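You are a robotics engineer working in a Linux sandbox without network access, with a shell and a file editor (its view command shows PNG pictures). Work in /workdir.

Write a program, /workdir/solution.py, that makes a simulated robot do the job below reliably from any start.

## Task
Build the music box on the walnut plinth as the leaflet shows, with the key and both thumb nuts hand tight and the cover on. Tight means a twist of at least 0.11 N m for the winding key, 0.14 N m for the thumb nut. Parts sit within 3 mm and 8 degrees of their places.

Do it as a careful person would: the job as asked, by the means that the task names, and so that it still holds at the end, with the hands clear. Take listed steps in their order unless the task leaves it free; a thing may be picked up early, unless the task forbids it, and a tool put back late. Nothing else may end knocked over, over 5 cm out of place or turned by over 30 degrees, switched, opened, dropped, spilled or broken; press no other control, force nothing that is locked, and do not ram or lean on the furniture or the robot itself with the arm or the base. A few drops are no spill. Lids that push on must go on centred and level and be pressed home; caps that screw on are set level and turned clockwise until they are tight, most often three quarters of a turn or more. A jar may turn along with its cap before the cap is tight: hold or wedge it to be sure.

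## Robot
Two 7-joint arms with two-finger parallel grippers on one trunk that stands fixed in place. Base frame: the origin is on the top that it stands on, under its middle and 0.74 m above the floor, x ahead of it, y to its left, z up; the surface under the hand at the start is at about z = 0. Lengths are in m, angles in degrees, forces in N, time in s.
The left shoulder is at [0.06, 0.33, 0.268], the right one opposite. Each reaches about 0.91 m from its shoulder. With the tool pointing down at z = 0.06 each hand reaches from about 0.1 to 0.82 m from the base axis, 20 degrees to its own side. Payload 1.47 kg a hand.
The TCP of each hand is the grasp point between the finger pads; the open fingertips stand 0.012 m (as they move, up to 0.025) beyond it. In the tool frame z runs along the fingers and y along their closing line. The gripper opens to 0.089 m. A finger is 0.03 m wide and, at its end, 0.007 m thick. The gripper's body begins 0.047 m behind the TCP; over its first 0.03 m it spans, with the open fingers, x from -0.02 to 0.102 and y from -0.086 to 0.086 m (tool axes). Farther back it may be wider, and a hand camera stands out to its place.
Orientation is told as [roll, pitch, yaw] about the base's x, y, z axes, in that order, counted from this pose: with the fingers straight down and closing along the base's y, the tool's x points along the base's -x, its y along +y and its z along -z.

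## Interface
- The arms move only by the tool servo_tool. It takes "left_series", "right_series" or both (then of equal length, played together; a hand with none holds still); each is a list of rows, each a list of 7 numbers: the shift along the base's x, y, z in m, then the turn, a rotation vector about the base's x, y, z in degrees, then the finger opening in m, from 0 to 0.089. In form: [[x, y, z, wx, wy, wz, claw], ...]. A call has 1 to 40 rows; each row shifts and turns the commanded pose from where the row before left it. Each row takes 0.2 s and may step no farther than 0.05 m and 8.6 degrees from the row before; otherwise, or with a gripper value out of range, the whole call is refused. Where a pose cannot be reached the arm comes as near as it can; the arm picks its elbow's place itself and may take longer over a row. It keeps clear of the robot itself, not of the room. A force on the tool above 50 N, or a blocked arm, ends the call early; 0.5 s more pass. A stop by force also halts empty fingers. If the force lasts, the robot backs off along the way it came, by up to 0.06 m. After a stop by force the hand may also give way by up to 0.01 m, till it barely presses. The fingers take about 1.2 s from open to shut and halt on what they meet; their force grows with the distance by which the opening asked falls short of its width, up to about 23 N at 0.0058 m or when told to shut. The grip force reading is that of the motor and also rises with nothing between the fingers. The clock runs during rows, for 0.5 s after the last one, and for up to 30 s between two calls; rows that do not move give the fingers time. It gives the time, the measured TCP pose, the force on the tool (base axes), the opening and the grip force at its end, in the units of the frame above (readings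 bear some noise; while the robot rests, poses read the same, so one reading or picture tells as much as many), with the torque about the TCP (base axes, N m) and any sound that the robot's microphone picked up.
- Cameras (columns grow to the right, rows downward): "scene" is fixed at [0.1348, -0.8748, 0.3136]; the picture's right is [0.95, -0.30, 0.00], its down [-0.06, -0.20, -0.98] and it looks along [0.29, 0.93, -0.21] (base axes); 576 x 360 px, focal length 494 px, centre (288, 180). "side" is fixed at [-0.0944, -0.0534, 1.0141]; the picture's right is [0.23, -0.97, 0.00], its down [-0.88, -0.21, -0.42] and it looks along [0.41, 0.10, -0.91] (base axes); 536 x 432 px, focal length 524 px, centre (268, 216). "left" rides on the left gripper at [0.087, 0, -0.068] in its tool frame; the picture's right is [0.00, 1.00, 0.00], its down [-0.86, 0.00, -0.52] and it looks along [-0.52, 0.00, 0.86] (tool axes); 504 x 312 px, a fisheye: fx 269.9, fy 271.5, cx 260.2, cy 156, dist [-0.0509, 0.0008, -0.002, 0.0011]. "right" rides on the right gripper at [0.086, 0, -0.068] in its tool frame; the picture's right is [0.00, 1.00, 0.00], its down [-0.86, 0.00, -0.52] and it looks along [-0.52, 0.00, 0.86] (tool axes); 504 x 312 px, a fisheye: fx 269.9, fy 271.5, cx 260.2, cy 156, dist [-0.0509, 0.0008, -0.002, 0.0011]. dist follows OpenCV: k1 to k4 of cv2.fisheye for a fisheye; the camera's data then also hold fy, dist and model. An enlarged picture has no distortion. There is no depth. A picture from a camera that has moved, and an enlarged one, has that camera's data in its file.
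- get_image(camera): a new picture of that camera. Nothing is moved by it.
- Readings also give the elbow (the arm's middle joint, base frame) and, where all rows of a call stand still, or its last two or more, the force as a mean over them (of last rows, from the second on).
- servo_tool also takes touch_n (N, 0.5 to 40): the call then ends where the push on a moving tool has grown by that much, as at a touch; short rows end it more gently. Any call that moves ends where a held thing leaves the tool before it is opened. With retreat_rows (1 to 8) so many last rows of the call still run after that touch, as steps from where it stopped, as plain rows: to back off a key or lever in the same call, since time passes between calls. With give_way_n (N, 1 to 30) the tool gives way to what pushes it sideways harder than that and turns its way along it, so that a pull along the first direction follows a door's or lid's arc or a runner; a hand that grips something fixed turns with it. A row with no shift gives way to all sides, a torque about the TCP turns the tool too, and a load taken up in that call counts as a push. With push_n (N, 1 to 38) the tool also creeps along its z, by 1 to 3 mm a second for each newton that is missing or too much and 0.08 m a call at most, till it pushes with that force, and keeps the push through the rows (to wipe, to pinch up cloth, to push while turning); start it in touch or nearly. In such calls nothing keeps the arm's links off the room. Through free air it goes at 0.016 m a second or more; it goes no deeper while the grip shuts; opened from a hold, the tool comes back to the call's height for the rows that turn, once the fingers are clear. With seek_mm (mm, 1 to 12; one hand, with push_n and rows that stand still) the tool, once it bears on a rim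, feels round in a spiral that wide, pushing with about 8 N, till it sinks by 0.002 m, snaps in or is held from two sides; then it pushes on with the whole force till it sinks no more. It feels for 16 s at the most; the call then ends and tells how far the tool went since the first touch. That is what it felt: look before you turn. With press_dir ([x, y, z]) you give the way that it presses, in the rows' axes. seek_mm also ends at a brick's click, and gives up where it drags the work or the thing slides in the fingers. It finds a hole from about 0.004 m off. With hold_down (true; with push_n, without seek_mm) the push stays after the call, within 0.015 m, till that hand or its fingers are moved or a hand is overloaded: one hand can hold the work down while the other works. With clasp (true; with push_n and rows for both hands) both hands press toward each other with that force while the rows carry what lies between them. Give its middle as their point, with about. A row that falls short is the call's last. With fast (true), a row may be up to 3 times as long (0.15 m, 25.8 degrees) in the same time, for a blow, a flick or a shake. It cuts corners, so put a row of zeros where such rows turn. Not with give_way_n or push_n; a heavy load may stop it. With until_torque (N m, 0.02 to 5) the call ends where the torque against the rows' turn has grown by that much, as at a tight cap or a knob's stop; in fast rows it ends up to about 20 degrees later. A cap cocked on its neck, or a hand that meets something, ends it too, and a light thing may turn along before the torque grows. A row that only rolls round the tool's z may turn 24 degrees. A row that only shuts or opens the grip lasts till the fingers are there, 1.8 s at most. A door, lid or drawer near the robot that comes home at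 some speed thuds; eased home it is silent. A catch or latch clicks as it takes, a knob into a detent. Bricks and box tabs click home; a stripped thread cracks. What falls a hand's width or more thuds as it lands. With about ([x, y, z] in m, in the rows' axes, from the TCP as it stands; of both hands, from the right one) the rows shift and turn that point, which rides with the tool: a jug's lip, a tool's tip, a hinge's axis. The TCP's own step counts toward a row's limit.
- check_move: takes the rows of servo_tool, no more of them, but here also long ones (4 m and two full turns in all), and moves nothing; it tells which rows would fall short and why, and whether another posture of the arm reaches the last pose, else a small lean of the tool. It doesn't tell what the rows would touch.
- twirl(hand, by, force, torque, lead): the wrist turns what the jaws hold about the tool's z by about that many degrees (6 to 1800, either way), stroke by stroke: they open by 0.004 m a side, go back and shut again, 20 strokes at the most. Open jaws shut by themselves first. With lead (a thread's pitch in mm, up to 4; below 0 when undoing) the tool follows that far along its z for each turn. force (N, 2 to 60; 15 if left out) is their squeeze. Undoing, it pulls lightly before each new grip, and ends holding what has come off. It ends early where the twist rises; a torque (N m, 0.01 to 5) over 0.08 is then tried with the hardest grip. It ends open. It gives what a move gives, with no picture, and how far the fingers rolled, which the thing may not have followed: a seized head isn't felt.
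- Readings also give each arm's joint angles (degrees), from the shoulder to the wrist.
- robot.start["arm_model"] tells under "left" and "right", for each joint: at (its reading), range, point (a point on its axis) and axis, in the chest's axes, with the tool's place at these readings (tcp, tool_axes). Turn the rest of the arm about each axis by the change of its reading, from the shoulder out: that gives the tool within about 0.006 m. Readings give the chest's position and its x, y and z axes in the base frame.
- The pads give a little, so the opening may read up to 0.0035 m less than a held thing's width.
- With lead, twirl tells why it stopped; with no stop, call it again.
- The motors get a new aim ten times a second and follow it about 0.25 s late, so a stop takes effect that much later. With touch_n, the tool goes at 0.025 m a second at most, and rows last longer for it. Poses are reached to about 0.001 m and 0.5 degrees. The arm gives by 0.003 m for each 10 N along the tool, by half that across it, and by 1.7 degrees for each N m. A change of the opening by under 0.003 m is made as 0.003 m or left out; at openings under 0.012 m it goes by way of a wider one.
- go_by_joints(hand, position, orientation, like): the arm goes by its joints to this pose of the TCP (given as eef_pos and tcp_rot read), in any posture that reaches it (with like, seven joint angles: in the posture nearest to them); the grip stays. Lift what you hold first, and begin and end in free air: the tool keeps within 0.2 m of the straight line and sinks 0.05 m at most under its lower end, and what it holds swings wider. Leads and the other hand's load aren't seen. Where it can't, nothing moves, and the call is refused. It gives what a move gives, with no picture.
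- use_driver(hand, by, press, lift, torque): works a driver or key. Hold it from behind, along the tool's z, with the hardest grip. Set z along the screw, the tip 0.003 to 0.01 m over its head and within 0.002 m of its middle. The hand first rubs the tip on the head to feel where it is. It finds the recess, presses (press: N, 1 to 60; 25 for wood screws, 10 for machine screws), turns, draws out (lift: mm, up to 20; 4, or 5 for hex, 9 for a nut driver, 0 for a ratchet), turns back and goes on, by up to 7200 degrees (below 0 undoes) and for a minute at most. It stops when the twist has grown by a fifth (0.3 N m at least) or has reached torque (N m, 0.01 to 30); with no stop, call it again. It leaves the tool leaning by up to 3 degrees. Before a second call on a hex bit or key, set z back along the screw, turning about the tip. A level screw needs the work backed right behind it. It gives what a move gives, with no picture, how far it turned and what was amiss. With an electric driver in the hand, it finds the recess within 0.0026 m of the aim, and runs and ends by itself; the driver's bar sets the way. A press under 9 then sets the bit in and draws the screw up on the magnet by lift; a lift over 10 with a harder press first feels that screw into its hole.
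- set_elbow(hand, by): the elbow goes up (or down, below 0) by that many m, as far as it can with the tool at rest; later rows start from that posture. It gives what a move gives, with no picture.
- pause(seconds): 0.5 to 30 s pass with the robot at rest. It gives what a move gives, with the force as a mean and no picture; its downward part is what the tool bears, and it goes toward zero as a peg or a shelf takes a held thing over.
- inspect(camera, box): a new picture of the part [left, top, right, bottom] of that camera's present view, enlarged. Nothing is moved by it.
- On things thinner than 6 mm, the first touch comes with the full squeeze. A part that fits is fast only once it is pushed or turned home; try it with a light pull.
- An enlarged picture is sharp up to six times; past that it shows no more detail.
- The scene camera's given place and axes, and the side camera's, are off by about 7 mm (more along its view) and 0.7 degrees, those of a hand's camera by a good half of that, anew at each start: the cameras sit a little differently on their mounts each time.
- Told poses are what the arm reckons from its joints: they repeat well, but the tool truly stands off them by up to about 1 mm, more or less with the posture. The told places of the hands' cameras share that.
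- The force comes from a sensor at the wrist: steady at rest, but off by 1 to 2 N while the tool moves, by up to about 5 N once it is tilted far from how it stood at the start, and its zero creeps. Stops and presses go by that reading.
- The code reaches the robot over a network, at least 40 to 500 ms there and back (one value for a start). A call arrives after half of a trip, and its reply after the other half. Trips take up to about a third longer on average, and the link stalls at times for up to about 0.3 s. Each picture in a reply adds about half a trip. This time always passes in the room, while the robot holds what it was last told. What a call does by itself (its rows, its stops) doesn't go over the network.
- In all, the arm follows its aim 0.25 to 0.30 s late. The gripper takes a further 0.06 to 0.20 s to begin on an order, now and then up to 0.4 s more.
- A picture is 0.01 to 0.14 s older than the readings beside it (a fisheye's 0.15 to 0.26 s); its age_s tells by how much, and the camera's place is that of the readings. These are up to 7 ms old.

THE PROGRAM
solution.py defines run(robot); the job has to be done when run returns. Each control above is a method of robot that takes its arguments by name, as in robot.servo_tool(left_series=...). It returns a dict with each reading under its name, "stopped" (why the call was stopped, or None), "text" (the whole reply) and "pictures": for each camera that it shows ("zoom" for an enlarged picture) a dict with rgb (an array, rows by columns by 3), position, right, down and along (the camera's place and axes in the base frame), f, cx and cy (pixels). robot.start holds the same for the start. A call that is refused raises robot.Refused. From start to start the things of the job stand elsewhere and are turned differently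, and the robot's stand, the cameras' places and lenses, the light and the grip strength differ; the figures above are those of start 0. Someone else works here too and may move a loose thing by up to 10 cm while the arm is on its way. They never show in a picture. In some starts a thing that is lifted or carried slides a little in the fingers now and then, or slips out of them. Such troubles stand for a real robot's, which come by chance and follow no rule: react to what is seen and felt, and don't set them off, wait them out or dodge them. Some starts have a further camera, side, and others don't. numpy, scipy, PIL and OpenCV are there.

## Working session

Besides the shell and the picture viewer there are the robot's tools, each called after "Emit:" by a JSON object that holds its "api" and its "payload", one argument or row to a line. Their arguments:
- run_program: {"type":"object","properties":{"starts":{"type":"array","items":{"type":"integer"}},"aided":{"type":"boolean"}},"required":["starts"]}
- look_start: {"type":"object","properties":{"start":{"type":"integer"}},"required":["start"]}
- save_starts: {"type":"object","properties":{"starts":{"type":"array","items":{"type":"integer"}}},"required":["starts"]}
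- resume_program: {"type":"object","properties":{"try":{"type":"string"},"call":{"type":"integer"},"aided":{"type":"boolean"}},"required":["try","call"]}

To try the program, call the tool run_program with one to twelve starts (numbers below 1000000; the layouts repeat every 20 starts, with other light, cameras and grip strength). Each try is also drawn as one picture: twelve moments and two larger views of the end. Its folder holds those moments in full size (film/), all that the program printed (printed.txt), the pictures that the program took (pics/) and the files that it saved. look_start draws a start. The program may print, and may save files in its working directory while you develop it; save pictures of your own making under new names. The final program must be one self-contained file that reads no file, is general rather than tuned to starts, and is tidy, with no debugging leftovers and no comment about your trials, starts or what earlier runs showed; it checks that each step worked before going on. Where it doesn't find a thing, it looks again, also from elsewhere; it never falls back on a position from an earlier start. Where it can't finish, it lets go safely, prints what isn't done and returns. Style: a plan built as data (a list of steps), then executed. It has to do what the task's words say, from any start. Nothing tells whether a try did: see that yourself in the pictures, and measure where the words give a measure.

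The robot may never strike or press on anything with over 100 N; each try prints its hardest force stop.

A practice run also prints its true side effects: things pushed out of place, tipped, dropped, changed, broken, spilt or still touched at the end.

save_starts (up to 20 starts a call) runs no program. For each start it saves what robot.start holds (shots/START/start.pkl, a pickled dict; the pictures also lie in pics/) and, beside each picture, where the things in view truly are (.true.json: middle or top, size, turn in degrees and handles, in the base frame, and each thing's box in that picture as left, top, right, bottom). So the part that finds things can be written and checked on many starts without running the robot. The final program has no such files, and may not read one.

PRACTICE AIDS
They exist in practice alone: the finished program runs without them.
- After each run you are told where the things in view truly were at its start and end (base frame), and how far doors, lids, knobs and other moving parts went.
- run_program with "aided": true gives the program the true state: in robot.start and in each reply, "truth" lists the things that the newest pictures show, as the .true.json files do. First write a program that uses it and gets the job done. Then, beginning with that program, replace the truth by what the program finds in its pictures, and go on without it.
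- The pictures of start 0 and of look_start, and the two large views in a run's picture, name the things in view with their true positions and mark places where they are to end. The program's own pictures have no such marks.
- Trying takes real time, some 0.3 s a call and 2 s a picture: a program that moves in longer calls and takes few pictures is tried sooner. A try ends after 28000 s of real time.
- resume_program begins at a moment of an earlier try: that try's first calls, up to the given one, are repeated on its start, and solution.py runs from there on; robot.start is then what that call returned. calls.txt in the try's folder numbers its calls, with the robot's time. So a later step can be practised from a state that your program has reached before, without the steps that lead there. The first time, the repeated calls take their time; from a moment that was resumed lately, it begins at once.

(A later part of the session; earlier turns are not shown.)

```bash
cd /workdir && ls && wc -l src/*.py dev/*.py && cat build.sh
```

```text
build.sh
dev
montage.py
pics
runs
shots
solution.py
src
src_old
start0
    78 src/a_base.py
   166 src/b_shape.py
   192 src/c_parts.py
   191 src/d_fit.py
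   153 src/e_find.py
   100 src/f_arm.py
   322 src/g_hand.py
   217 src/h_look.py
   197 src/i_grasp.py
   162 src/j_moves.py
   228 src/k_plan.py
     8 dev/b1.py
    22 dev/b10.py
    14 dev/b2.py
    11 dev/b3.py
    20 dev/b4.py
    14 dev/b5.py
    12 dev/b6.py
    23 dev/b7.py
    25 dev/b8.py
     9 dev/b9.py
     7 dev/c1.py
    11 dev/c2.py
     9 dev/c3.py
    10 dev/c4.py
     5 dev/c5.py
    24 dev/c6.py
    25 dev/c7.py
    16 dev/c8.py
    24 dev/collect.py
    12 dev/d1.py
    22 dev/d2.py
   125 dev/dbg.py
    52 dev/ds.py
    28 dev/e1.py
    32 dev/e2.py
     7 dev/e3.py
    23 dev/e4.py
    52 dev/e5.py
     9 dev/e6.py
    13 dev/e7.py
    67 dev/kin.py
    62 dev/models0.py
    10 dev/offline.py
     1 dev/r1.py
    25 dev/r2.py
    24 dev/r3.py
    19 dev/r4.py
    13 dev/s1.py
    15 dev/s10.py
    29 dev/s11.py
    26 dev/s12.py
    14 dev/s2.py
    32 dev/s3.py
    17 dev/s4.py
    28 dev/s5.py
    16 dev/s6.py
    11 dev/s7.py
     7 dev/s8.py
     6 dev/s9.py
    30 dev/sv.py
    78 dev/tools.py
     8 dev/truth.py
    19 dev/x1.py
    18 dev/x2.py
    10 dev/x3.py
     9 dev/x4.py
    13 dev/x5.py
     5 dev/x6.py
    45 dev/xj.py
    99 dev/xlib.py
  3426 total
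#!/bin/sh
cd /workdir; cat src/*.py "$@" > solution.py; python3 -c "import ast;ast.parse(open('solution.py').read())"
```

```bash
cd /workdir && cat src/a_base.py src/f_arm.py
```

```text
import contextlib
import functools
import itertools
from dataclasses import dataclass

import cv2
import numpy as np
from scipy import linalg, ndimage
from scipy.spatial.transform import Rotation

MM = 0.001
X, Y, Z = np.eye(3)


class Trouble(Exception):
    """A step did not work out."""


class NoWay(Trouble):
    """An arm cannot get where it should; it has not touched anything."""


# ---------------------------------------------------------------------------
# Poses: 4 x 4 matrices, lengths in m, angles in degrees
# ---------------------------------------------------------------------------

def pose(rotation=None, position=(0, 0, 0)):
    T = np.eye(4)
    if rotation is not None:
        T[:3, :3] = rotation
    T[:3, 3] = position
    return T


def shift(v):
    return pose(None, v)


def turn(rotvec, about=(0, 0, 0)):
    R = Rotation.from_rotvec(np.asarray(rotvec, float), degrees=True).as_matrix()
    return pose(R, about - R @ about)


def inverse(T):
    return pose(T[:3, :3].T, -T[:3, :3].T @ T[:3, 3])


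def apply(T, points):
    return np.asarray(points) @ T[:3, :3].T + T[:3, 3]


def unit(v):
    return v / np.maximum(np.linalg.norm(v, axis=-1, keepdims=True), 1e-12)


def turn_between(A, B):
    """Rotation vector, in the base's axes, that takes the axes of A to those of B."""
    return Rotation.from_matrix(B[:3, :3] @ A[:3, :3].T).as_rotvec(degrees=True)


def angle(u, v):
    return float(np.degrees(np.arccos(np.clip(unit(u) @ unit(v), -1, 1))))


def align(u, v, about=(0, 0, 0)):
    """The smallest turn that takes direction u to direction v."""
    axis = np.cross(u, v)
    if np.linalg.norm(axis) < 1e-9:
        axis = np.cross(u, (0.6, 0.8, 0.1))
    return turn(unit(axis) * angle(u, v), about)


def upright(T, about):
    """A pose turned about a point until its z axis points straight up or down."""
    return align(T[:3, 2], Z * np.sign(T[2, 2]), about) @ T


DOWN = pose(np.diag([-1.0, 1.0, -1.0]))


# ---------------------------------------------------------------------------
# Arm kinematics
# ---------------------------------------------------------------------------

# Rows of balls round the links of the upright left arm: link, from, to (from the shoulder), radius.
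LINK_BALLS = [
    (0, (0, 0, -0.2), (0, 0, 0), 0.055),
    (1, (0, -0.08, 0), (0, -0.08, 0.12), 0.048),
    (1, (0, -0.03, 0.13), (0, 0, 0.19), 0.048),
    (2, (0.02, 0, 0.24), (0.0525, 0, 0.293), 0.052),
    (3, (0.0525, 0.085, 0.293), (-0.025, 0.085, 0.42), 0.046),
    (3, (-0.025, 0.03, 0.44), (-0.025, 0, 0.53), 0.046),
    (4, (-0.025, 0.05, 0.56), (-0.025, 0.06, 0.6355), 0.042),
    (5, (-0.025, 0, 0.6355), (-0.101, 0, 0.62), 0.046),
    (5, (-0.101, 0, 0.67), (-0.101, 0, 0.72), 0.044),
]
# Balls round the gripper, in the tool frame: middle and radius.
GRIPPER_BALLS = [
    ((0, 0.02, -0.085), 0.042), ((0, -0.02, -0.085), 0.042), ((0, 0, -0.125), 0.048),
    ((-0.045, 0, -0.1), 0.03), ((0.087, 0, -0.072), 0.021), ((0.062, 0, -0.105), 0.018),
    ((0, 0.066, -0.055), 0.022), ((0, -0.066, -0.055), 0.022),
    ((0, 0.05, -0.01), 0.024), ((0, -0.05, -0.01), 0.024), ((0, 0, 0.005), 0.022),
]


class Chain:
    """One arm's joints as screw axes of its upright posture; works on many postures at once."""

    def __init__(self, model, chest, side):
        self.limits = np.array(model['range'], float)
        self.axes = unit(np.array(model['axis'], float)) @ chest[:3, :3].T
        self.points = apply(chest, model['point'])
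        tool = chest @ pose(Rotation.from_matrix(np.array(model['tool_axes']).T).as_matrix(), model['tcp'])
        upright = self.links(-np.array([model['at']], float))[0]
        self.axes = np.einsum('kij,kj->ki', upright[:, :3, :3], self.axes)
        self.points = np.array([apply(T, p) for T, p in zip(upright, self.points)])
        self.tool = upright[6] @ tool
        self.shoulder = self.points[1]
        balls = [(link, self.shoulder + np.multiply(p, (1, side, 1)), r) for link, a, b, r in LINK_BALLS
                 for p in np.linspace(a, b, 1 + int(np.ceil(np.linalg.norm(np.subtract(a, b)) / 0.05)))]
        balls += [(6, apply(self.tool, p), r) for p, r in GRIPPER_BALLS]
        self.ball_link, self.ball_middle, self.ball_radius = (np.array(c) for c in zip(*balls))

    def links(self, Q):
        steps = np.tile(np.eye(4), (len(Q), 7, 1, 1))
        turns = (np.radians(Q)[..., None] * self.axes).reshape(-1, 3)
        steps[..., :3, :3] = Rotation.from_rotvec(turns).as_matrix().reshape(-1, 7, 3, 3)
        steps[..., :3, 3] = self.points - np.einsum('nkij,kj->nki', steps[..., :3, :3], self.points)
        for k in range(1, 7):
            steps[:, k] = steps[:, k - 1] @ steps[:, k]
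        return steps

    def tools(self, Q):
        return self.links(Q)[:, 6] @ self.tool

    def balls(self, Q):
        L = self.links(Q)[:, self.ball_link]
        return np.einsum('nbij,bj->nbi', L[..., :3, :3], self.ball_middle) + L[..., :3, 3]

    def solve(self, target, Q, swivel=None, rounds=40):
        """Postures near Q that reach the target; swivel is the rise of the elbow's axis."""
        Q = np.array(Q, float)
        for _ in range(rounds):
            L = self.links(Q)
            T = L[:, 6] @ self.tool
            axes = np.einsum('nkij,kj->nki', L[..., :3, :3], self.axes)
            points = np.einsum('nkij,kj->nki', L[..., :3, :3], self.points) + L[..., :3, 3]
            J, error = np.zeros((len(Q), 7, 7)), np.zeros((len(Q), 7))
            J[..., :3] = np.cross(axes, T[:, None, :3, 3] - points)
            J[..., 3:6] = 0.3 * axes
            error[:, :3] = target[..., :3, 3] - T[:, :3, 3]
            error[:, 3:6] = 0.3 * Rotation.from_matrix(target[..., :3, :3] @ T[:, :3, :3].swapaxes(1, 2)).as_rotvec()
            miss = np.linalg.norm(error, axis=1)
            if swivel is not None:
                J[:, :3, 6] = 0.1 * np.cross(axes[:, :3], axes[:, 3:4])[..., 2]
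                error[:, 6] = 0.1 * (swivel - axes[:, 3, 2])
            if np.abs(error).max() < 2e-5:
                break
            normal = J @ J.swapaxes(1, 2) + (2e-5 + 0.02 * miss ** 2)[:, None, None] * np.eye(7)
            step = np.degrees(np.linalg.solve(normal, J @ error[..., None])[..., 0])
            Q += step / np.maximum(1, np.abs(step).max(1, keepdims=True) / 30)
        Q[:, 6] = (Q[:, 6] + 180) % 360 - 180
        return Q, (miss < 5e-4) & (self.slack(Q).min(1) > 1)

    def slack(self, Q):
        return np.minimum(Q - self.limits[:, 0], self.limits[:, 1] - Q)

    def postures(self, target):
        """A spread of postures, elbow in to elbow out, that reach the target."""
        wrist = target[:3, 3] - 0.2 * target[:3, 2] - self.shoulder
        heading = np.degrees(np.arctan2(wrist[1], wrist[0])) * self.axes[0, 2]
        swivel, swing, bend = (c.ravel() for c in np.meshgrid(np.linspace(-0.6, 0.6, 13), (-45, 0, 45), (-25, 25)))
        Q = np.array([(heading + s, b, -s, 130, 0, 50, 0) for s, b in zip(swing, bend)])
        roll = Rotation.from_matrix(target[:3, :3] @ self.tools(Q)[:, :3, :3].swapaxes(1, 2)).as_rotvec(degrees=True)
        Q[:, 6] = -roll[:, 2] * self.axes[6, 2]
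        Q, good = self.solve(target, Q, swivel)
        repeated = np.triu(np.abs(Q[:, None] - Q).max(2) < 4, 1) & good[:, None]
        return Q[good & ~repeated.any(0)]
```

```bash
cd /workdir && cat src/g_hand.py
```

```text
# ---------------------------------------------------------------------------
# The bench and the two hands
# ---------------------------------------------------------------------------

WIDE_OPEN = 0.089
OVERHEAD = 0.105    # nothing that lies about is this tall
CROSSING_HEIGHTS = (0.045, 0.075, OVERHEAD, 0.14, 0.19, 0.26)
MARGIN = 0.012


class Thing:
    """A thing on the table: its last pose, whether that still holds, and the places where it was sought in vain."""

    def __init__(self, name, kind):
        self.name, self.kind, self.shape = name, kind, kind.shape
        self.pose, self.known, self.mounted, self.misses = shift(0.3 * X), False, kind is PLINTH, []

    @property
    def middle(self):
        return apply(self.pose, self.shape.middle)

    def likelihood(self, T):
        """Less than 1 where it was sought in vain, for a part on the table's far side, and for the leaflet facing away."""
        place = apply(T, self.shape.middle)
        usual = (0.6 - place[0]) / 0.1 if self.kind.grips else 2 * T[0, 1] if self.kind is LEAFLET else 1
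        return np.clip(usual, 0.3, 1) * 0.6 ** sum(np.linalg.norm(place - miss) < 0.012 for miss in self.misses)


class Bench:
    """The robot, its latest readings and what is known of the things on the table."""

    def __init__(self, robot):
        self.robot, self.readings = robot, robot.start
        self.things = {name: Thing(name, kind) for name, kind in KINDS.items()}
        self.plinth = self.things['plinth']
        self.hands = [Hand(self, 'left', 1), Hand(self, 'right', -1)]
        left, right = ((hand.side * hand.chain.balls(hand.joints[None])[0, :, 1] + hand.chain.ball_radius).max() for hand in self.hands)
        self.sides = (-max(0.75, right + 0.015), max(0.5, left + 0.015))
        self.random = np.random.default_rng(0)

    def call(self, control, **arguments):
        try:
            reply = getattr(self.robot, control)(**arguments)
        except self.robot.Refused as refusal:
            raise NoWay(f'{control} was refused: {refusal}') from refusal
        if 'left_eef_pos' in reply:
            self.readings = reply
        return reply

    def standing(self, *but):
        """Shape and pose of each thing whose place is known and that no hand holds."""
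        but += tuple(hand.held for hand in self.hands)
        return ROBOT_FEET + [(t.shape, t.pose) for t in self.things.values() if t.known and t not in but]

    def group(self, thing):
        """The things that move when this one does."""
        if thing.mounted and thing.kind in (PLINTH, BEDPLATE):
            return [t for t in self.things.values() if t.mounted]
        return [thing]

    def place(self, thing, T):
        group = self.group(thing)
        if self.plinth in group:
            T = upright(T, apply(T, thing.shape.middle))
        moved = T @ inverse(thing.pose)
        for t in group:
            t.pose, t.known = moved @ t.pose, True

    def forget(self, thing):
        for t in self.group(thing):
            t.known = False

    def looks(self, thing):
        """What a thing looks like, the plinth with all that is on it, and the other things that may hide it."""
        if thing is not self.plinth:
            return thing.kind, self.standing(thing)
        group = self.group(thing)
        return Kind(joined([(t.shape, inverse(thing.pose) @ t.pose) for t in group])), self.standing(*group)


class Hand:
    def __init__(self, bench, name, side):
        self.bench, self.name, self.side = bench, name, side
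        start = bench.readings
        self.chain = Chain(start['arm_model'][name], pose(np.array(start['chest axes']).T, start['chest position']), side)
        self.lens = lens = start['pictures'][name]
        axes = Rotation.from_matrix(np.column_stack([lens[k] for k in ('right', 'down', 'along')])).as_matrix()
        self.camera, self.cast = inverse(self.pose) @ pose(axes, lens['position']), np.zeros(3)
        self.opening, self.held, self.hold, self.gripped, self.parked = WIDE_OPEN, None, None, 0.0, False
        self.failures, self.refusals = [], []    # poses that it did not get to, and moves that the arm refused

    def reading(self, what):
        return np.array(self.bench.readings[f'{self.name}_{what}'], float)

    @property
    def pose(self):
        axes = Rotation.from_euler('xyz', self.reading('tcp_rot'), degrees=True).as_matrix()
        return pose(axes @ DOWN[:3, :3], self.reading('eef_pos'))

    @property
    def joints(self):
        return self.reading('joint angles')

    @property
    def wound(self):
        """The angle of the last joint, counted clockwise as seen from behind the tool."""
        return self.joints[6] * np.sign(self.chain.axes[6] @ self.chain.tool[:3, 2])

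    @property
    def width(self):
        return float(self.reading('grip_width'))

    @property
    def shape(self):
        return gripper_shape(round(self.width / MM))

    @property
    def other(self):
        return next(hand for hand in self.bench.hands if hand is not self)

    def move(self, control, **arguments):
        """Calls a control, watching over the load; tells why it was stopped, if it was."""
        stopped, self.parked = self.bench.call(control, **arguments)['stopped'], False
        if self.held and ('left the tool' in (stopped or '') or self.width < 0.4 * self.gripped):
            thing = self.release()
            thing.pose[2, 3], thing.known = 0, False
            raise Trouble(f'the {thing.name} slipped out of the fingers')
        return stopped

    def release(self):
        """Notes that the load is no longer held."""
        thing, self.held = self.held, None
        thing.pose = self.pose @ self.hold
        return thing

    # Moves by rows

    def play(self, rows, **options):
        """Plays rows of shift and turn; tells why they were stopped, if they were."""
        rows = [[*map(float, row), self.opening] for row in rows]
        for first in range(0, len(rows), 40):
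            stopped = self.move('servo_tool', **{f'{self.name}_series': rows[first:first + 40]}, **options)
            if stopped:
                return stopped
        return None

    def glide(self, target, pace=0.02, point=(0, 0, 0), **options):
        """Takes a point of the tool straight to its target, by at most pace (m) a row. The arm aims in whole mm."""
        swing = turn_between(self.pose, target)
        swing *= np.linalg.norm(swing) > 0.5
        turned = turn(swing, self.pose[:3, 3]) @ self.pose
        move = np.round((apply(target, point) - apply(turned, point)) / MM * 0.999) * MM
        count = int(np.ceil(max(np.linalg.norm(move) / pace, np.linalg.norm(swing) / 5)))
        rest = [np.zeros(6)] if np.linalg.norm(move) > 3 * MM else []
        return self.play([np.concatenate([move, swing]) / count] * count + rest, **options) if count else None

    def settle(self, target, point=(0, 0, 0)):
        """Corrects the pose as finely as the arm can."""
        for _ in range(2):
            if np.abs(offset(self.pose, target, point) / (MM, MM, MM, 0.012, 0.012, 0.012)).max() > 0.6:
                self.glide(target, point=point)

    def roll(self, degrees, step=15, **options):
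        """Turns the downward tool clockwise as seen from above."""
        count = int(np.ceil(abs(degrees) / step))
        return self.play([(0, 0, 0, 0, 0, -degrees / count)] * count, **options) if count else None

    def open_to(self, opening):
        if opening != self.opening:
            self.opening = float(np.clip(opening, 0, WIDE_OPEN))
            self.play([np.zeros(6)])

    def pause(self, seconds=0.5):
        self.move('pause', seconds=seconds)

    # Moves by joints

    def room(self, Q, whole=True, alone=False):
        """For each posture, how far the arm stays from all else. The gripper counts only if whole, the other arm unless alone."""
        chain, other, bench = self.chain, self.other.chain, self.bench
        balls, radius, link = chain.balls(Q), chain.ball_radius, chain.ball_link
        x, y, z = balls.transpose(2, 0, 1)
        own = np.linalg.norm(balls[:, :, None] - balls[:, None, link < 3], axis=-1) - (radius + 0.012 * (link == 0))[link < 3]
        others = np.linalg.norm(balls[:, :, None] - other.balls(self.other.joints[None]), axis=-1) - other.ball_radius
        waived = np.outer(link == 6, other.ball_link == 6) * (not whole) + alone
        far = [bench.sides[1] - y, y - bench.sides[0], np.hypot(x + 0.2 * z - 0.01, y) - 0.055,
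               (others + waived).min(2), own.min(2) + (link < 5)]
        near = [z] + [shape.hull.distance(apply(inverse(T), balls.reshape(-1, 3))).reshape(z.shape) for shape, T in bench.standing()]
        return (np.minimum(np.min(far, 0), np.min(near, 0) + (link == 6) * (not whole)) - radius)[:, link > 0].min(1)

    def load_clears(self, Q):
        """Whether the load, if there is one, stays well off the table and the things on it in all these postures."""
        if not self.held:
            return True
        load, standing = self.held.shape, self.bench.standing()
        return all(apply(T, load.corners)[:, 2].min() > MARGIN
                   and all(gap(load, T, shape, P, MARGIN) >= MARGIN for shape, P in standing)
                   for T in self.chain.tools(Q) @ self.hold)

    def postures(self, target, alone=False, rise=0.0):
        """The postures that reach a pose and leave room, also when risen so far, and their costs, the best first."""
        Q = self.chain.postures(target)
        if not len(Q):
            return Q, np.zeros(0)
        room, slack = self.room(Q, False, alone), self.chain.slack(Q)
        if rise:
            above, reached = self.chain.solve(shift(Z * rise) @ target, Q)
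            room = np.minimum(room, self.room(above, False, alone)) * reached
        failures = sum(np.linalg.norm(offset(T, target, (0, 0, 0)) / (0.02, 0.02, 0.02, 0.3, 0.3, 0.3)) < 1 for T in self.failures)
        cost = (60 * np.maximum(0, 0.05 - room) + (np.maximum(0, 18 - slack) ** 2).sum(1) / 100 + 3 * failures
                + (np.abs(Q[:, 2]) + np.abs(Q[:, 4])) / 120 + np.maximum(0, 20 - Q[:, 5]).clip(0, 25) / 10)
        order = [k for k in np.argsort(cost) if room[k] > 0.004 and slack[k].min() > 4]
        return Q[order], cost[order]

    def lowest(self, T):
        """How high the lowest point of the gripper and its load is at a pose."""
        points = [self.shape.corners] + ([apply(self.hold, self.held.shape.corners)] if self.held else [])
        return apply(T, np.vstack(points))[:, 2].min()

    def raised(self, T, height):
        return shift(Z * max(0, height - self.lowest(T))) @ T

    def ways_up(self, T, Q, costs):
        """(cost, pose, posture) that the arm can rise to from a pose in these postures. A load is best kept low."""
        ways, tightest = [], np.minimum(self.room(Q, False), 4 * MM) - MM
        for height in np.unique(np.maximum(self.lowest(T), CROSSING_HEIGHTS)):
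            if len(Q):
                Q, good = self.chain.solve(self.raised(T, height), Q)
                good &= self.room(Q, False) > tightest
                extra = 10 * abs(height - OVERHEAD * (not self.held))
                ways += [(cost + extra + 5 * (room < 3 * MM), self.raised(T, height), q)
                         for cost, q, room in zip(costs[good], Q[good], self.room(Q)[good]) if room > 3 * MM or height >= OVERHEAD]
                Q, costs, tightest = Q[good], costs[good], tightest[good]
        return ways

    def is_clear(self, first, last):
        """Whether the arm has room all the way from one posture to another, and has not refused such a move."""
        if any(np.abs(refused - (first, last)).max() < 15 for refused in self.refusals):
            return False
        path = np.linspace(first, last, 4 + int(np.abs(last - first).max() / 3))
        room = self.room(path)
        return room[-1] > 3 * MM and room.min() > min(room[0] - MM, room[-1] - MM, MARGIN) and self.load_clears(path)

    def route(self, target, least):
        """A pose to rise to and the postures to pass from there: directly or else by way of the open middle."""
        Q, costs = self.postures(target, rise=least)
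        ends = self.ways_up(shift(Z * least) @ target, Q[:8], costs[:8]) if len(Q) else []
        pairs = sorted(itertools.product(self.ways_up(self.pose, self.joints[None], np.zeros(1)), ends),
                       key=lambda pair: pair[0][0] + pair[1][0] + np.abs(pair[0][2] - pair[1][2]).max() / 200)
        for (_, begin, first), (_, _, last) in pairs[:40]:
            if self.is_clear(first, last):
                return begin, [last]
        for y, z in ((0.16, 0.2), (0.16, 0.36), (0.33, 0.45)):
            for middle in self.postures(shift((0.32, y * self.side, z)) @ DOWN)[0][:1]:
                for (_, begin, first), (_, _, last) in pairs[::1 + len(pairs) // 20]:
                    middle[6] = (first[6] + last[6]) / 2
                    if self.is_clear(first, middle) and self.is_clear(middle, last):
                        return begin, [middle, last]
        return None, None

    def travel(self, target, least=0.0):
        """Rises, crosses over by the joints and arrives at or straight above the target, at least so far above."""
        self.refusals = []
        while len(self.refusals) < 8:
            begin, postures = self.route(target, least)
            if not postures:
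                break
            if begin[2, 3] > self.pose[2, 3] + 2 * MM:
                self.expect_free(self.glide(begin))
            if all(map(self.jump, postures)):
                return
        self.failures.append(target)
        raise NoWay(f'the {self.name} arm finds no free way')

    def jump(self, posture):
        """Goes to a posture by the joints; tells whether the arm agreed to."""
        T = self.chain.tools(posture[None])[0]
        angles = Rotation.from_matrix(T[:3, :3] @ DOWN[:3, :3]).as_euler('xyz', degrees=True)
        try:
            self.expect_free(self.move('go_by_joints', hand=self.name, position=T[:3, 3].tolist(),
                                       orientation=angles.tolist(), like=posture.tolist()))
        except NoWay:
            self.refusals.append(np.array([self.joints, posture]))
            return False
        return True

    def expect_free(self, stopped):
        if stopped:
            raise Trouble(f'the {self.name} arm was stopped: {stopped}')

    def go(self, target):
        self.travel(target)
        if np.linalg.norm(target[:3, 3] - self.pose[:3, 3]) > 2 * MM:
            self.expect_free(self.glide(target))

    def park(self):
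        """Gets out of the other arm's way; a load is kept low."""
        spot = (0.36, 0.34 * self.side, 0.1) if self.held else (0.3, 0.36 * self.side, 0.55)
        for yaw in (-20, 40, -80) * (not self.parked):
            try:
                self.travel(shift(spot) @ turn(Z * yaw * self.side) @ DOWN)
            except NoWay:
                self.glide(shift(Z * 0.04) @ self.pose, 5 * MM, touch_n=10)
            else:
                self.parked = True
                return

    # Pictures

    def look(self, point, radius):
        """An enlarged picture of what lies within a radius of a point."""
        self.pause()
        lens, (rows, columns) = self.lens, self.lens['rgb'].shape[:2]
        sight = apply(inverse(self.pose @ self.camera), point)
        angles = np.arctan2((np.hypot(*sight[:2]), radius * 2 ** 0.5), (sight[2], np.linalg.norm(sight)))
        reach, corner = lens['f'] * angles * (1 + lens['dist'][0] * angles ** 2)
        half = np.clip(corner / 2 ** 0.5, columns / 12, rows / 2)
        middle = np.clip((lens['cx'], lens['cy']) + reach * unit(sight[:2]), half, (columns - half, rows - half))
        reply = self.bench.call('inspect', camera=self.name, box=[*map(float, middle - half), *map(float, middle + half)])
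        return View(reply['pictures']['zoom'], self.pose @ self.camera, self.cast, [(hand.shape, hand.pose) for hand in self.bench.hands])
```

```bash
cd /workdir && cat src/h_look.py src/i_grasp.py
```

```text
# ---------------------------------------------------------------------------
# Looking at things
# ---------------------------------------------------------------------------

SURE, FAIR, FAINT = 0.4, 0.28, 0.18

# The leans of the tool, the best first, with which its slanted camera looks straight down, aslant or from the side.
FROM_ABOVE, ASLANT, FROM_ASIDE = (30, 20, 10, 0), (12, 0, 22), (0, 20, -15)

# The points that the table is surveyed round: first its far side, where the tall leaflet stands, from high up.
FAR_SIDE = ((0.55, 0.12), (0.55, -0.12))
NEAR_SIDE = ((0.4, -0.13), (0.41, -0.38), (0.2, -0.38), (0.16, -0.13), (0.16, 0.13), (0.19, 0.33), (0.4, 0.33), (0.4, 0.1))


def cheapest(options, extra_cost, count=1, slack=0.0):
    """The best few of (cost, option), once a dear extra cost is added; it is only worked out where it can matter."""
    best = []
    for cost, option in sorted(options, key=lambda o: o[0]):
        if len(best) == count and cost + slack >= best[-1][0]:
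            break
        cost += extra_cost(option)
        if cost < np.inf:
            best = sorted(best + [(cost, option)], key=lambda o: o[0])[:count]
    return best


def posture_cost(hand, T):
    Q, costs = hand.postures(T)
    return (costs + np.abs(Q - hand.joints).max(1) / 200).min() if len(Q) else np.inf


def by_nearness(bench, point):
    """The hands, the one that is handier for a point first."""
    return sorted(bench.hands, key=lambda hand: np.linalg.norm(hand.chain.shoulder - point) + 0.15 * hand.parked)


def view_by(hand, point, radius, distance, leans, earlier):
    """Takes the hand's camera to a place unlike the earlier views' and looks at what lies round a point."""
    bench, options = hand.bench, []
    for yaw, lean in itertools.product(range(0, 360, 30), leans):
        T = turn(Z * yaw) @ turn(Y * lean) @ DOWN
        camera = T @ hand.camera
        back = -camera[:3, 2]
        T = shift(point + distance * back - camera[:3, 3]) @ T
        T = shift(back * (hand.raised(T, OVERHEAD + MM) - T)[2, 3] / back[2]) @ T
        alike = sum(max(0, 120 - np.linalg.norm(turn_between(camera, view.camera))) for view in earlier)
        sight = point + np.linspace(0.03, 0.15, 13)[:, None] * back
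        hidden = any(shape.hull.distance(apply(inverse(P), sight)).min() < 0 for shape, P in bench.standing()
                     if np.linalg.norm(apply(P, shape.middle) - point) > 0.01)
        options.append((alike / 20 + 3 * hidden + (lean != leans[0]) + bench.random.random(), T))
    for _, T in cheapest(options, lambda T: posture_cost(hand, T), 4, 0.5):
        try:
            hand.travel(T)
        except NoWay:
            continue
        hand.open_to(WIDE_OPEN)
        return hand.look(point, radius)
    raise NoWay(f'the {hand.name} camera cannot get a view')


def views_of(bench, point, radius, distance, leans, count):
    """Views of a point from several sides, taken by a free hand."""
    for hand in by_nearness(bench, point):
        if not hand.held:
            hand.other.park()
            views = []
            try:
                while len(views) < count:
                    views.append(view_by(hand, point, radius, distance, leans, views))
                return views
            except NoWay:
                continue
    raise NoWay('neither camera can get a view')


def overlook(bench, point, distance, leans, count):
    return views_of(bench, np.array([*point[:2], 0]), 0.56 * distance, distance, leans, count)


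def view_of_fingers(hand):
    hand.open_to(WIDE_OPEN)
    view = hand.look(hand.pose[:3, 3], 0.08)
    view.blockers = []
    return view


def calibrate(hand):
    """Finds how the camera truly sits on the hand, and its colour cast, from how it sees the open fingers."""
    view = view_of_fingers(hand)
    seen = fit(OPEN_FINGERS, hand.pose, [view], (10, 7, 5, 3, 2, 1, 0.7, 0.5), stiffness(6, 1))
    if edge_score(OPEN_FINGERS, seen, [view]) < SURE:
        return False
    grey = sample(view.smooth(3), view.project(apply(seen, OPEN_FINGERS.inner_points[0][1]))[0][None])[0]
    hand.camera, hand.cast = inverse(seen) @ view.camera, hand.cast + np.median(grey, 0) * (0, 1, 1)
    return True


def tune(hand, point):
    """Corrects the camera's place on the hand until its views of the things round a point, from far and near, agree."""
    bench, views = hand.bench, []
    hand.other.park()
    for radius, distance, leans in ((0.2, 0.36, FROM_ABOVE), (0.1, 0.22, FROM_ASIDE)) * 3:
        views.append(view_by(hand, point, radius, distance, leans, views))
    sights = [(OPEN_FINGERS, hand.pose, stiffness(1e-3, 1e-3), [view_of_fingers(hand)] * 10)]
    for thing in bench.things.values():
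        others = bench.standing(thing)
        if thing.known and thing.kind not in (LEAFLET, COVER) and in_sight(thing.shape, thing.pose, views, others) > 1:
            score, T = refined(thing.kind, [thing.pose], views, others)[0]
            sights += [(thing.shape, T, leeway(thing.kind), views)] * bool(score > FAINT)
    moved = fit_camera(sights, bench.standing())
    if len(sights) < 3 or np.linalg.norm(turn_between(np.eye(4), moved)) > 2.5:
        return False
    hand.camera = hand.camera @ moved
    return True


def still_there(bench, thing, views):
    """False if the views should show a thing at its place and do not. Where they show it well, its pose is corrected."""
    kind, others = bench.looks(thing)
    if in_sight(kind.shape, thing.pose, views, others) < 0.9:
        return True
    score, T = refined(kind, [thing.pose], views, others)[0]
    if score > SURE and not thing.mounted:
        bench.place(thing, T)
    return score > FAIR


def take_stock(bench, views, names=KINDS):
    """Searches the views for the things whose places are unknown or doubtful."""
    chart, held = functools.cache(lambda grain: Chart(views, grain)), [hand.held for hand in bench.hands]
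    things = [t for t in map(bench.things.get, names) if t not in held and (t is bench.plinth or not t.mounted)]
    sought = [(t, t.known) for t in things if not (t.known and still_there(bench, t, views))]
    for thing, was_known in sought:
        bench.forget(thing)
        kind, others = bench.looks(thing)
        options = [(FAINT, None)]
        if was_known:
            options = [(max(FAIR, refined(kind, [thing.pose], views, others)[0][0] + 0.1), thing.pose)]
        guesses = chart(kind.shape.grain).guesses(kind, 8, thing.likelihood)
        for _, T in refined(kind, guesses, views, others)[:3]:
            score, T = turned_right(kind, T, views, others)
            if not was_known or np.linalg.norm(apply(T, thing.shape.middle) - thing.middle) < 0.16:
                options.append((score * thing.likelihood(T), T))
        T = max(options, key=lambda option: option[0])[1]
        if T is not None:
            bench.place(thing, T)


def survey(bench):
    """Looks over the whole table."""
    views = []
    for spots, distance, names in ((FAR_SIDE, 0.5, ['leaflet']), (NEAR_SIDE, 0.36, KINDS)):
        for spot in spots:
            with contextlib.suppress(NoWay):
                views += overlook(bench, spot + bench.random.uniform(-0.015, 0.015, 2), distance, FROM_ABOVE, 1)
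        take_stock(bench, views, names)


def look_round(bench, thing):
    """Looks over the place where a thing was last, and its neighbours."""
    take_stock(bench, overlook(bench, thing.middle, 0.36, ASLANT, 2))


def study(bench, thing):
    """Measures a thing's pose from close by; tells whether it is there."""
    kind, others = bench.looks(thing)
    radius = thing.shape.radius + 0.02
    views = views_of(bench, thing.middle, radius, 0.16 + 0.7 * radius, FROM_ASIDE, 2)
    T = refined(kind, [thing.pose] + Chart(views).guesses(kind, 3, thing.likelihood), views, others)[0][1]
    score, T = turned_right(kind, T, views, others)
    if score < FAIR:
        thing.misses.append(thing.middle)
        return False
    bench.place(thing, T)
    return True


def locate(bench, thing):
    """Measures a thing's pose, searching ever more widely if it is not where it was."""
    lead = bench.plinth if thing.mounted else thing
    for searches in range(5):
        if thing.known and study(bench, thing):
            return
        bench.forget(lead)
        if searches < 2:
            look_round(bench, lead)
        elif searches < 4:
            survey(bench)
    raise Trouble(f'the {thing.name} is not found')


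def track(hand, thing, radius, prior):
    """Corrects a thing's pose from one more view; tells whether it is there."""
    view = hand.look(thing.middle, radius)
    others = hand.bench.standing(thing) + ([(hand.held.shape, hand.pose @ hand.hold)] if hand.held else [])
    T = fit(thing.shape, thing.pose, [view], (3, 2, 1, 0.7), prior, others)
    if edge_score(thing.shape, T, [view], others) < SURE:
        return False
    hand.bench.place(thing, T)
    return True


def look_at_load(hand):
    """Measures how the held thing sits in the fingers, where it may have slid or swung."""
    shape, tool = hand.held.shape, hand.pose
    view = hand.look(apply(tool @ hand.hold, shape.middle), shape.radius + 0.01)
    prior, pads = stiffness((1, 0.15, 1.5), (0.5, 4, 0.5), tool[:3, :3]), Z * (fingertip(hand.width / MM) - 5) * MM
    options = []
    for slide, swing in itertools.product((0, 3, 6), (0, 5, -5, 12, -12)):
        T = fit(shape, tool @ shift(Z * slide * MM) @ turn(Y * swing, pads) @ hand.hold, [view], (3, 2, 1, 0.7), prior)
        options.append((edge_score(shape, T, [view]) - 0.03 * bool(slide or swing), T))
    score, T = max(options, key=lambda option: option[0])
    if score < FAIR:
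        raise Trouble(f'the {hand.held.name} is not seen in the fingers')
    hand.hold = inverse(tool) @ T


# ---------------------------------------------------------------------------
# Choosing grasps
# ---------------------------------------------------------------------------

@dataclass
class Grasp:
    """The tool's pose in a part's frame, how wide the fingers are shut on it and open round it (m), and the pads' pose."""
    tool: np.ndarray
    width: float
    opening: float
    pads: np.ndarray

    def turned(self, twin):
        return Grasp(twin @ self.tool, self.width, self.opening, twin @ self.pads)

    def squeezed(self, hold):
        """A part's pose in the tool once the pads have squared and centred it."""
        pads = hold @ self.pads
        return shift(Y * -pads[1, 3]) @ align(pads[:3, 1], Y, pads[:3, 3]) @ hold


@functools.lru_cache(None)
def clears_itself(kind, width, tool):
    return gap(gripper_shape(round(width) + 2), np.reshape(tool, (4, 4)), kind.shape, np.eye(4), 2 * MM) > 0.3 * MM


def grasps(kind, poses, straight=False):
    """(cost, grasp) that come from above at each of the poses and keep the fingertips off what the part rests on."""
    grips, leans, asides = (kind.grips[:1], (0,), (0,)) if straight else (kind.grips, np.arange(-180, 180, 7.5), (0, 4, -4, 8, -8, 11, -11))
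    ups = np.array([T[2, :3] for T in poses])
    for grip, flip, lean in itertools.product(grips, (1, -1), leans):
        across, at = flip * np.array(grip.across, float), np.multiply(grip.at, MM)
        along = np.sin(np.radians(lean)) * np.cross(across, -Z) - np.cos(np.radians(lean)) * Z
        tilts = np.degrees(np.arccos(np.clip(-ups @ along, -1, 1)))
        if tilts.max() > 48 or np.abs(ups @ across).max() > 0.45:
            continue
        axes = np.column_stack([np.cross(across, along), across, along])
        for aside in asides:
            corners = np.array([(s * 14.5 - aside, t * grip.width / 2, 0) for s in (1, -1) for t in (1, -1)]) * MM @ axes.T + at
            heights = (corners @ ups.T).min(0) - (kind.shape.corners @ ups.T).min(0)
            depth = min(grip.depth * MM, ((heights - 0.7 * MM) / (-ups @ along)).min())
            if depth >= 1.5 * MM:
                tool = pose(axes, at) @ shift((-aside * MM, 0, depth - fingertip(grip.width) * MM))
                askew = abs((lean + 45) % 90 - 45)
                cost = tilts.sum() / 30 + askew / 20 + (tilts.max() / 30) ** 2 + abs(aside) / 4 + 3 * (1 - depth / (grip.depth * MM))
                yield cost + grip.cost, Grasp(tool, grip.width * MM, (grip.width + 10) * MM, pose(axes, at))


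def gripper_cost(hand, thing, at, grasp):
    """The cost of the gripper's coming down on a part at a pose, and of its closing there, among the other things."""
    if not hand.held and not clears_itself(thing.kind, grasp.width / MM, tuple(grasp.tool.round(4).flat)):
        return np.inf
    T, others = at @ grasp.tool, hand.bench.standing(thing)
    stages = [(grasp.width, 0.001)] + [(grasp.opening, rise) for rise in (0.001, 0.012, 0.025, 0.045, 0.07)]
    room = 0.003
    for opening, rise in stages:
        shape, P = gripper_shape(round(opening / MM)), shift(Z * rise) @ T
        if apply(P, shape.corners)[:, 2].min() < -2 * MM:
            return np.inf
        for other, Q in others:
            room = gap(shape, P, other, Q, room)
            if room < -0.5 * MM:
                return np.inf
    costs = hand.postures(T, alone=True, rise=0.05)[1]
    return costs[0] + 0.5 * (3 - room / MM) if len(costs) else np.inf


@dataclass
class Hold:
    """A hand with its grasp on a part at a pose."""
    hand: Hand
    grasp: Grasp
    at: np.ndarray

    @property
    def tool(self):
        return self.at @ self.grasp.tool


def best_hold(hand, thing, grasp, poses):
    """The cost and the hold at the best of these poses."""
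    tilts = [angle((at @ grasp.tool)[:3, 2], -Z) for at in poses]
    options = [((tilt - min(tilts)) / 10, at) for tilt, at in zip(tilts, poses) if tilt < 60]
    for cost, at in cheapest(options, lambda at: gripper_cost(hand, thing, at, grasp), slack=0.5):
        return cost, Hold(hand, grasp, at)
    return np.inf, None


def plan_carry(hand, thing, goals):
    """The cost and the holds at both ends of the best way to carry a part to one of its goals in one hand."""
    placings = {}

    def placing(grasp):
        key = grasp.tool.round(5).tobytes()
        if key not in placings:
            placings[key] = best_hold(hand, thing, grasp, goals)
        return placings[key]

    def cost_of(hold):
        cost = gripper_cost(hand, thing, hold.at, hold.grasp)
        return cost if cost == np.inf else cost + placing(hold.grasp)[0]

    options = [(cost, Hold(hand, grasp, start)) for start in present_poses(thing)
               for cost, grasp in grasps(thing.kind, (start, goals[0]))]
    for cost, hold in cheapest(options, cost_of, slack=0.5):
        return cost, [hold, placing(hold.grasp)[1]]
    return np.inf, None


def meeting_cost(shape, giver, taker, camera):
    """The cost of two grasps on one part at once, and of what the giver hides from the taker's camera."""
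    if angle(giver.tool[:3, 2], taker.tool[:3, 2]) < 70:
        return np.inf
    room = min(gap(gripper_shape(round(a / MM)), giver.tool, gripper_shape(round(b / MM)), taker.tool @ shift(Z * -back), 4 * MM)
               for a, b, back in ((giver.width, taker.opening, 0), (giver.width, taker.opening, 0.02), (giver.opening, taker.width, 0)))
    eye, back = (taker.tool @ shift(Z * -0.015) @ camera)[:3, 3], inverse(giver.tool)
    hidden = gripper_shape(round(giver.width / MM)).opaque.hides(apply(back, shape.points[shape.visible(eye)]), apply(back, eye))
    return 4 - room / MM + 10 * hidden.mean() ** 2 if room > MM else np.inf


def meeting_place(hand, thing, giver, taker):
    """The cost and the part's pose where it is best handed over, each hand coming from its own side."""
    a, b = giver.tool[:3, 2], taker.tool[:3, 2]
    between = unit(a - b)
    down = unit(a + b + 0.01 * giver.tool[:3, 0])
    axes = pose(np.column_stack([np.cross(between, down) * hand.side, -between * hand.side, -down]))
    options = [(height * 10 + abs(yaw) / 40, shift((x, 0, height)) @ turn(Z * yaw) @ inverse(axes))
               for x in (0.3, 0.38) for height in (0.12, 0.16, 0.22) for yaw in (0, 25, -25)]
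    best = cheapest(options, lambda T: gripper_cost(hand, thing, T, giver) + gripper_cost(hand.other, thing, T, taker), slack=0.5)
    return best[0] if best else (np.inf, None)


def plan_handover(hand, thing, goals):
    """The cost and the holds of the best way to take a part in one hand and mount it with the other."""
    firsts = [(cost, Hold(hand, grasp, start)) for start in present_poses(thing) for cost, grasp in grasps(thing.kind, [start])]
    firsts = cheapest(firsts, lambda hold: gripper_cost(hand, thing, hold.at, hold.grasp), 24)
    lasts = cheapest(list(grasps(thing.kind, goals[:1])), lambda grasp: best_hold(hand.other, thing, grasp, goals)[0], 6)
    options = [(a + b, (first, last.turned(twin), twin))
               for a, first in firsts for b, last in lasts for twin in thing.kind.twins[::max(1, thing.kind.folds // 8)]]
    plans = [(np.inf, None)]
    for cost, (first, last, twin) in cheapest(options, lambda o: meeting_cost(thing.shape, o[0].grasp, o[1], hand.other.camera), 4, 1):
        more, place = meeting_place(hand, thing, first.grasp, last)
        final = best_hold(hand.other, thing, last, [goal @ inverse(twin) for goal in goals])[1]
        plans.append((cost + more, [first, Hold(hand, first.grasp, place), Hold(hand.other, last, place), final]))
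    return min(plans, key=lambda plan: plan[0])


def present_poses(thing):
    """The poses that a thing may be said to have; one of a round thing's has its y axis level."""
    kind, up = thing.kind, thing.pose[2, :3]
    if kind.folds != ROUND:
        return [thing.pose]
    spin = np.degrees(np.arctan2(-up[1], up @ np.cross(kind.axis, Y)))
    return [thing.pose @ turn(kind.axis * spin) @ twin for twin in kind.twins]


def spare_poses(hand, thing, rests):
    """Poses in which a thing rests on a bare stretch of the table."""
    spots = np.array([(x, y * hand.side, 0) for x in np.arange(0.18, 0.44, 0.01) for y in np.arange(-0.1, 0.36, 0.01)])
    clear = [shape.hull.distance(apply(inverse(T), spots + 0.005 * Z)) for shape, T in hand.bench.standing(thing)]
    clear.append(np.linalg.norm((spots - hand.chain.shoulder)[:, :2], axis=1) - 0.16)
    room = np.minimum(np.min(clear, 0), thing.shape.radius + 0.04)
    spot = spots[np.argmax(room - 0.05 * np.linalg.norm(spots - thing.middle, axis=1))]
    twins = thing.kind.twins[::max(1, thing.kind.folds // 12)]
    poses = [rest @ twin for rest in rests for twin in (twins[:1] if rest is UPRIGHT else twins)]
    return [shift(spot) @ T @ shift(apply(P, thing.shape.middle) * (-1, -1, 0)) @ P for P in poses for T in turns(Z, 12)]


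def plan_fetch(bench, thing, goals):
    """The holds of the best way to bring a part to a goal: in one hand, else from hand to hand."""
    plans = [(np.inf, None)]
    for (planner, extra), hand in itertools.product(((plan_carry, 0), (plan_handover, 3)), by_nearness(bench, thing.middle)):
        cost, holds = planner(hand, thing, goals)
        plans.append((cost + extra + bench.random.random(), holds))
        if min(cost for cost, _ in plans) < 7 + extra:
            break
    return min(plans, key=lambda plan: plan[0])[1]


def plan_shift(bench, thing):
    """The holds of a way to move a part to a bare place, from where it is easier to take."""
    for rest, hand in itertools.product(thing.kind.rests, by_nearness(bench, thing.middle)):
        holds = plan_carry(hand, thing, spare_poses(hand, thing, [rest])[:12])[1]
        if holds:
            return holds
    raise Trouble(f'neither hand can take the {thing.name}')


def plan_upright(bench, thing):
    """The best hold on a mounted part along its axis."""
    options = [(cost + 2 * rank, Hold(hand, grasp, at)) for rank, hand in enumerate(by_nearness(bench, thing.middle))
               for at in present_poses(thing) for cost, grasp in grasps(thing.kind, [at], straight=True)]
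    for _, hold in cheapest(options, lambda hold: gripper_cost(hold.hand, thing, hold.at, hold.grasp), slack=0.5):
        return hold
    raise Trouble(f'neither hand can get at the {thing.name}')
```

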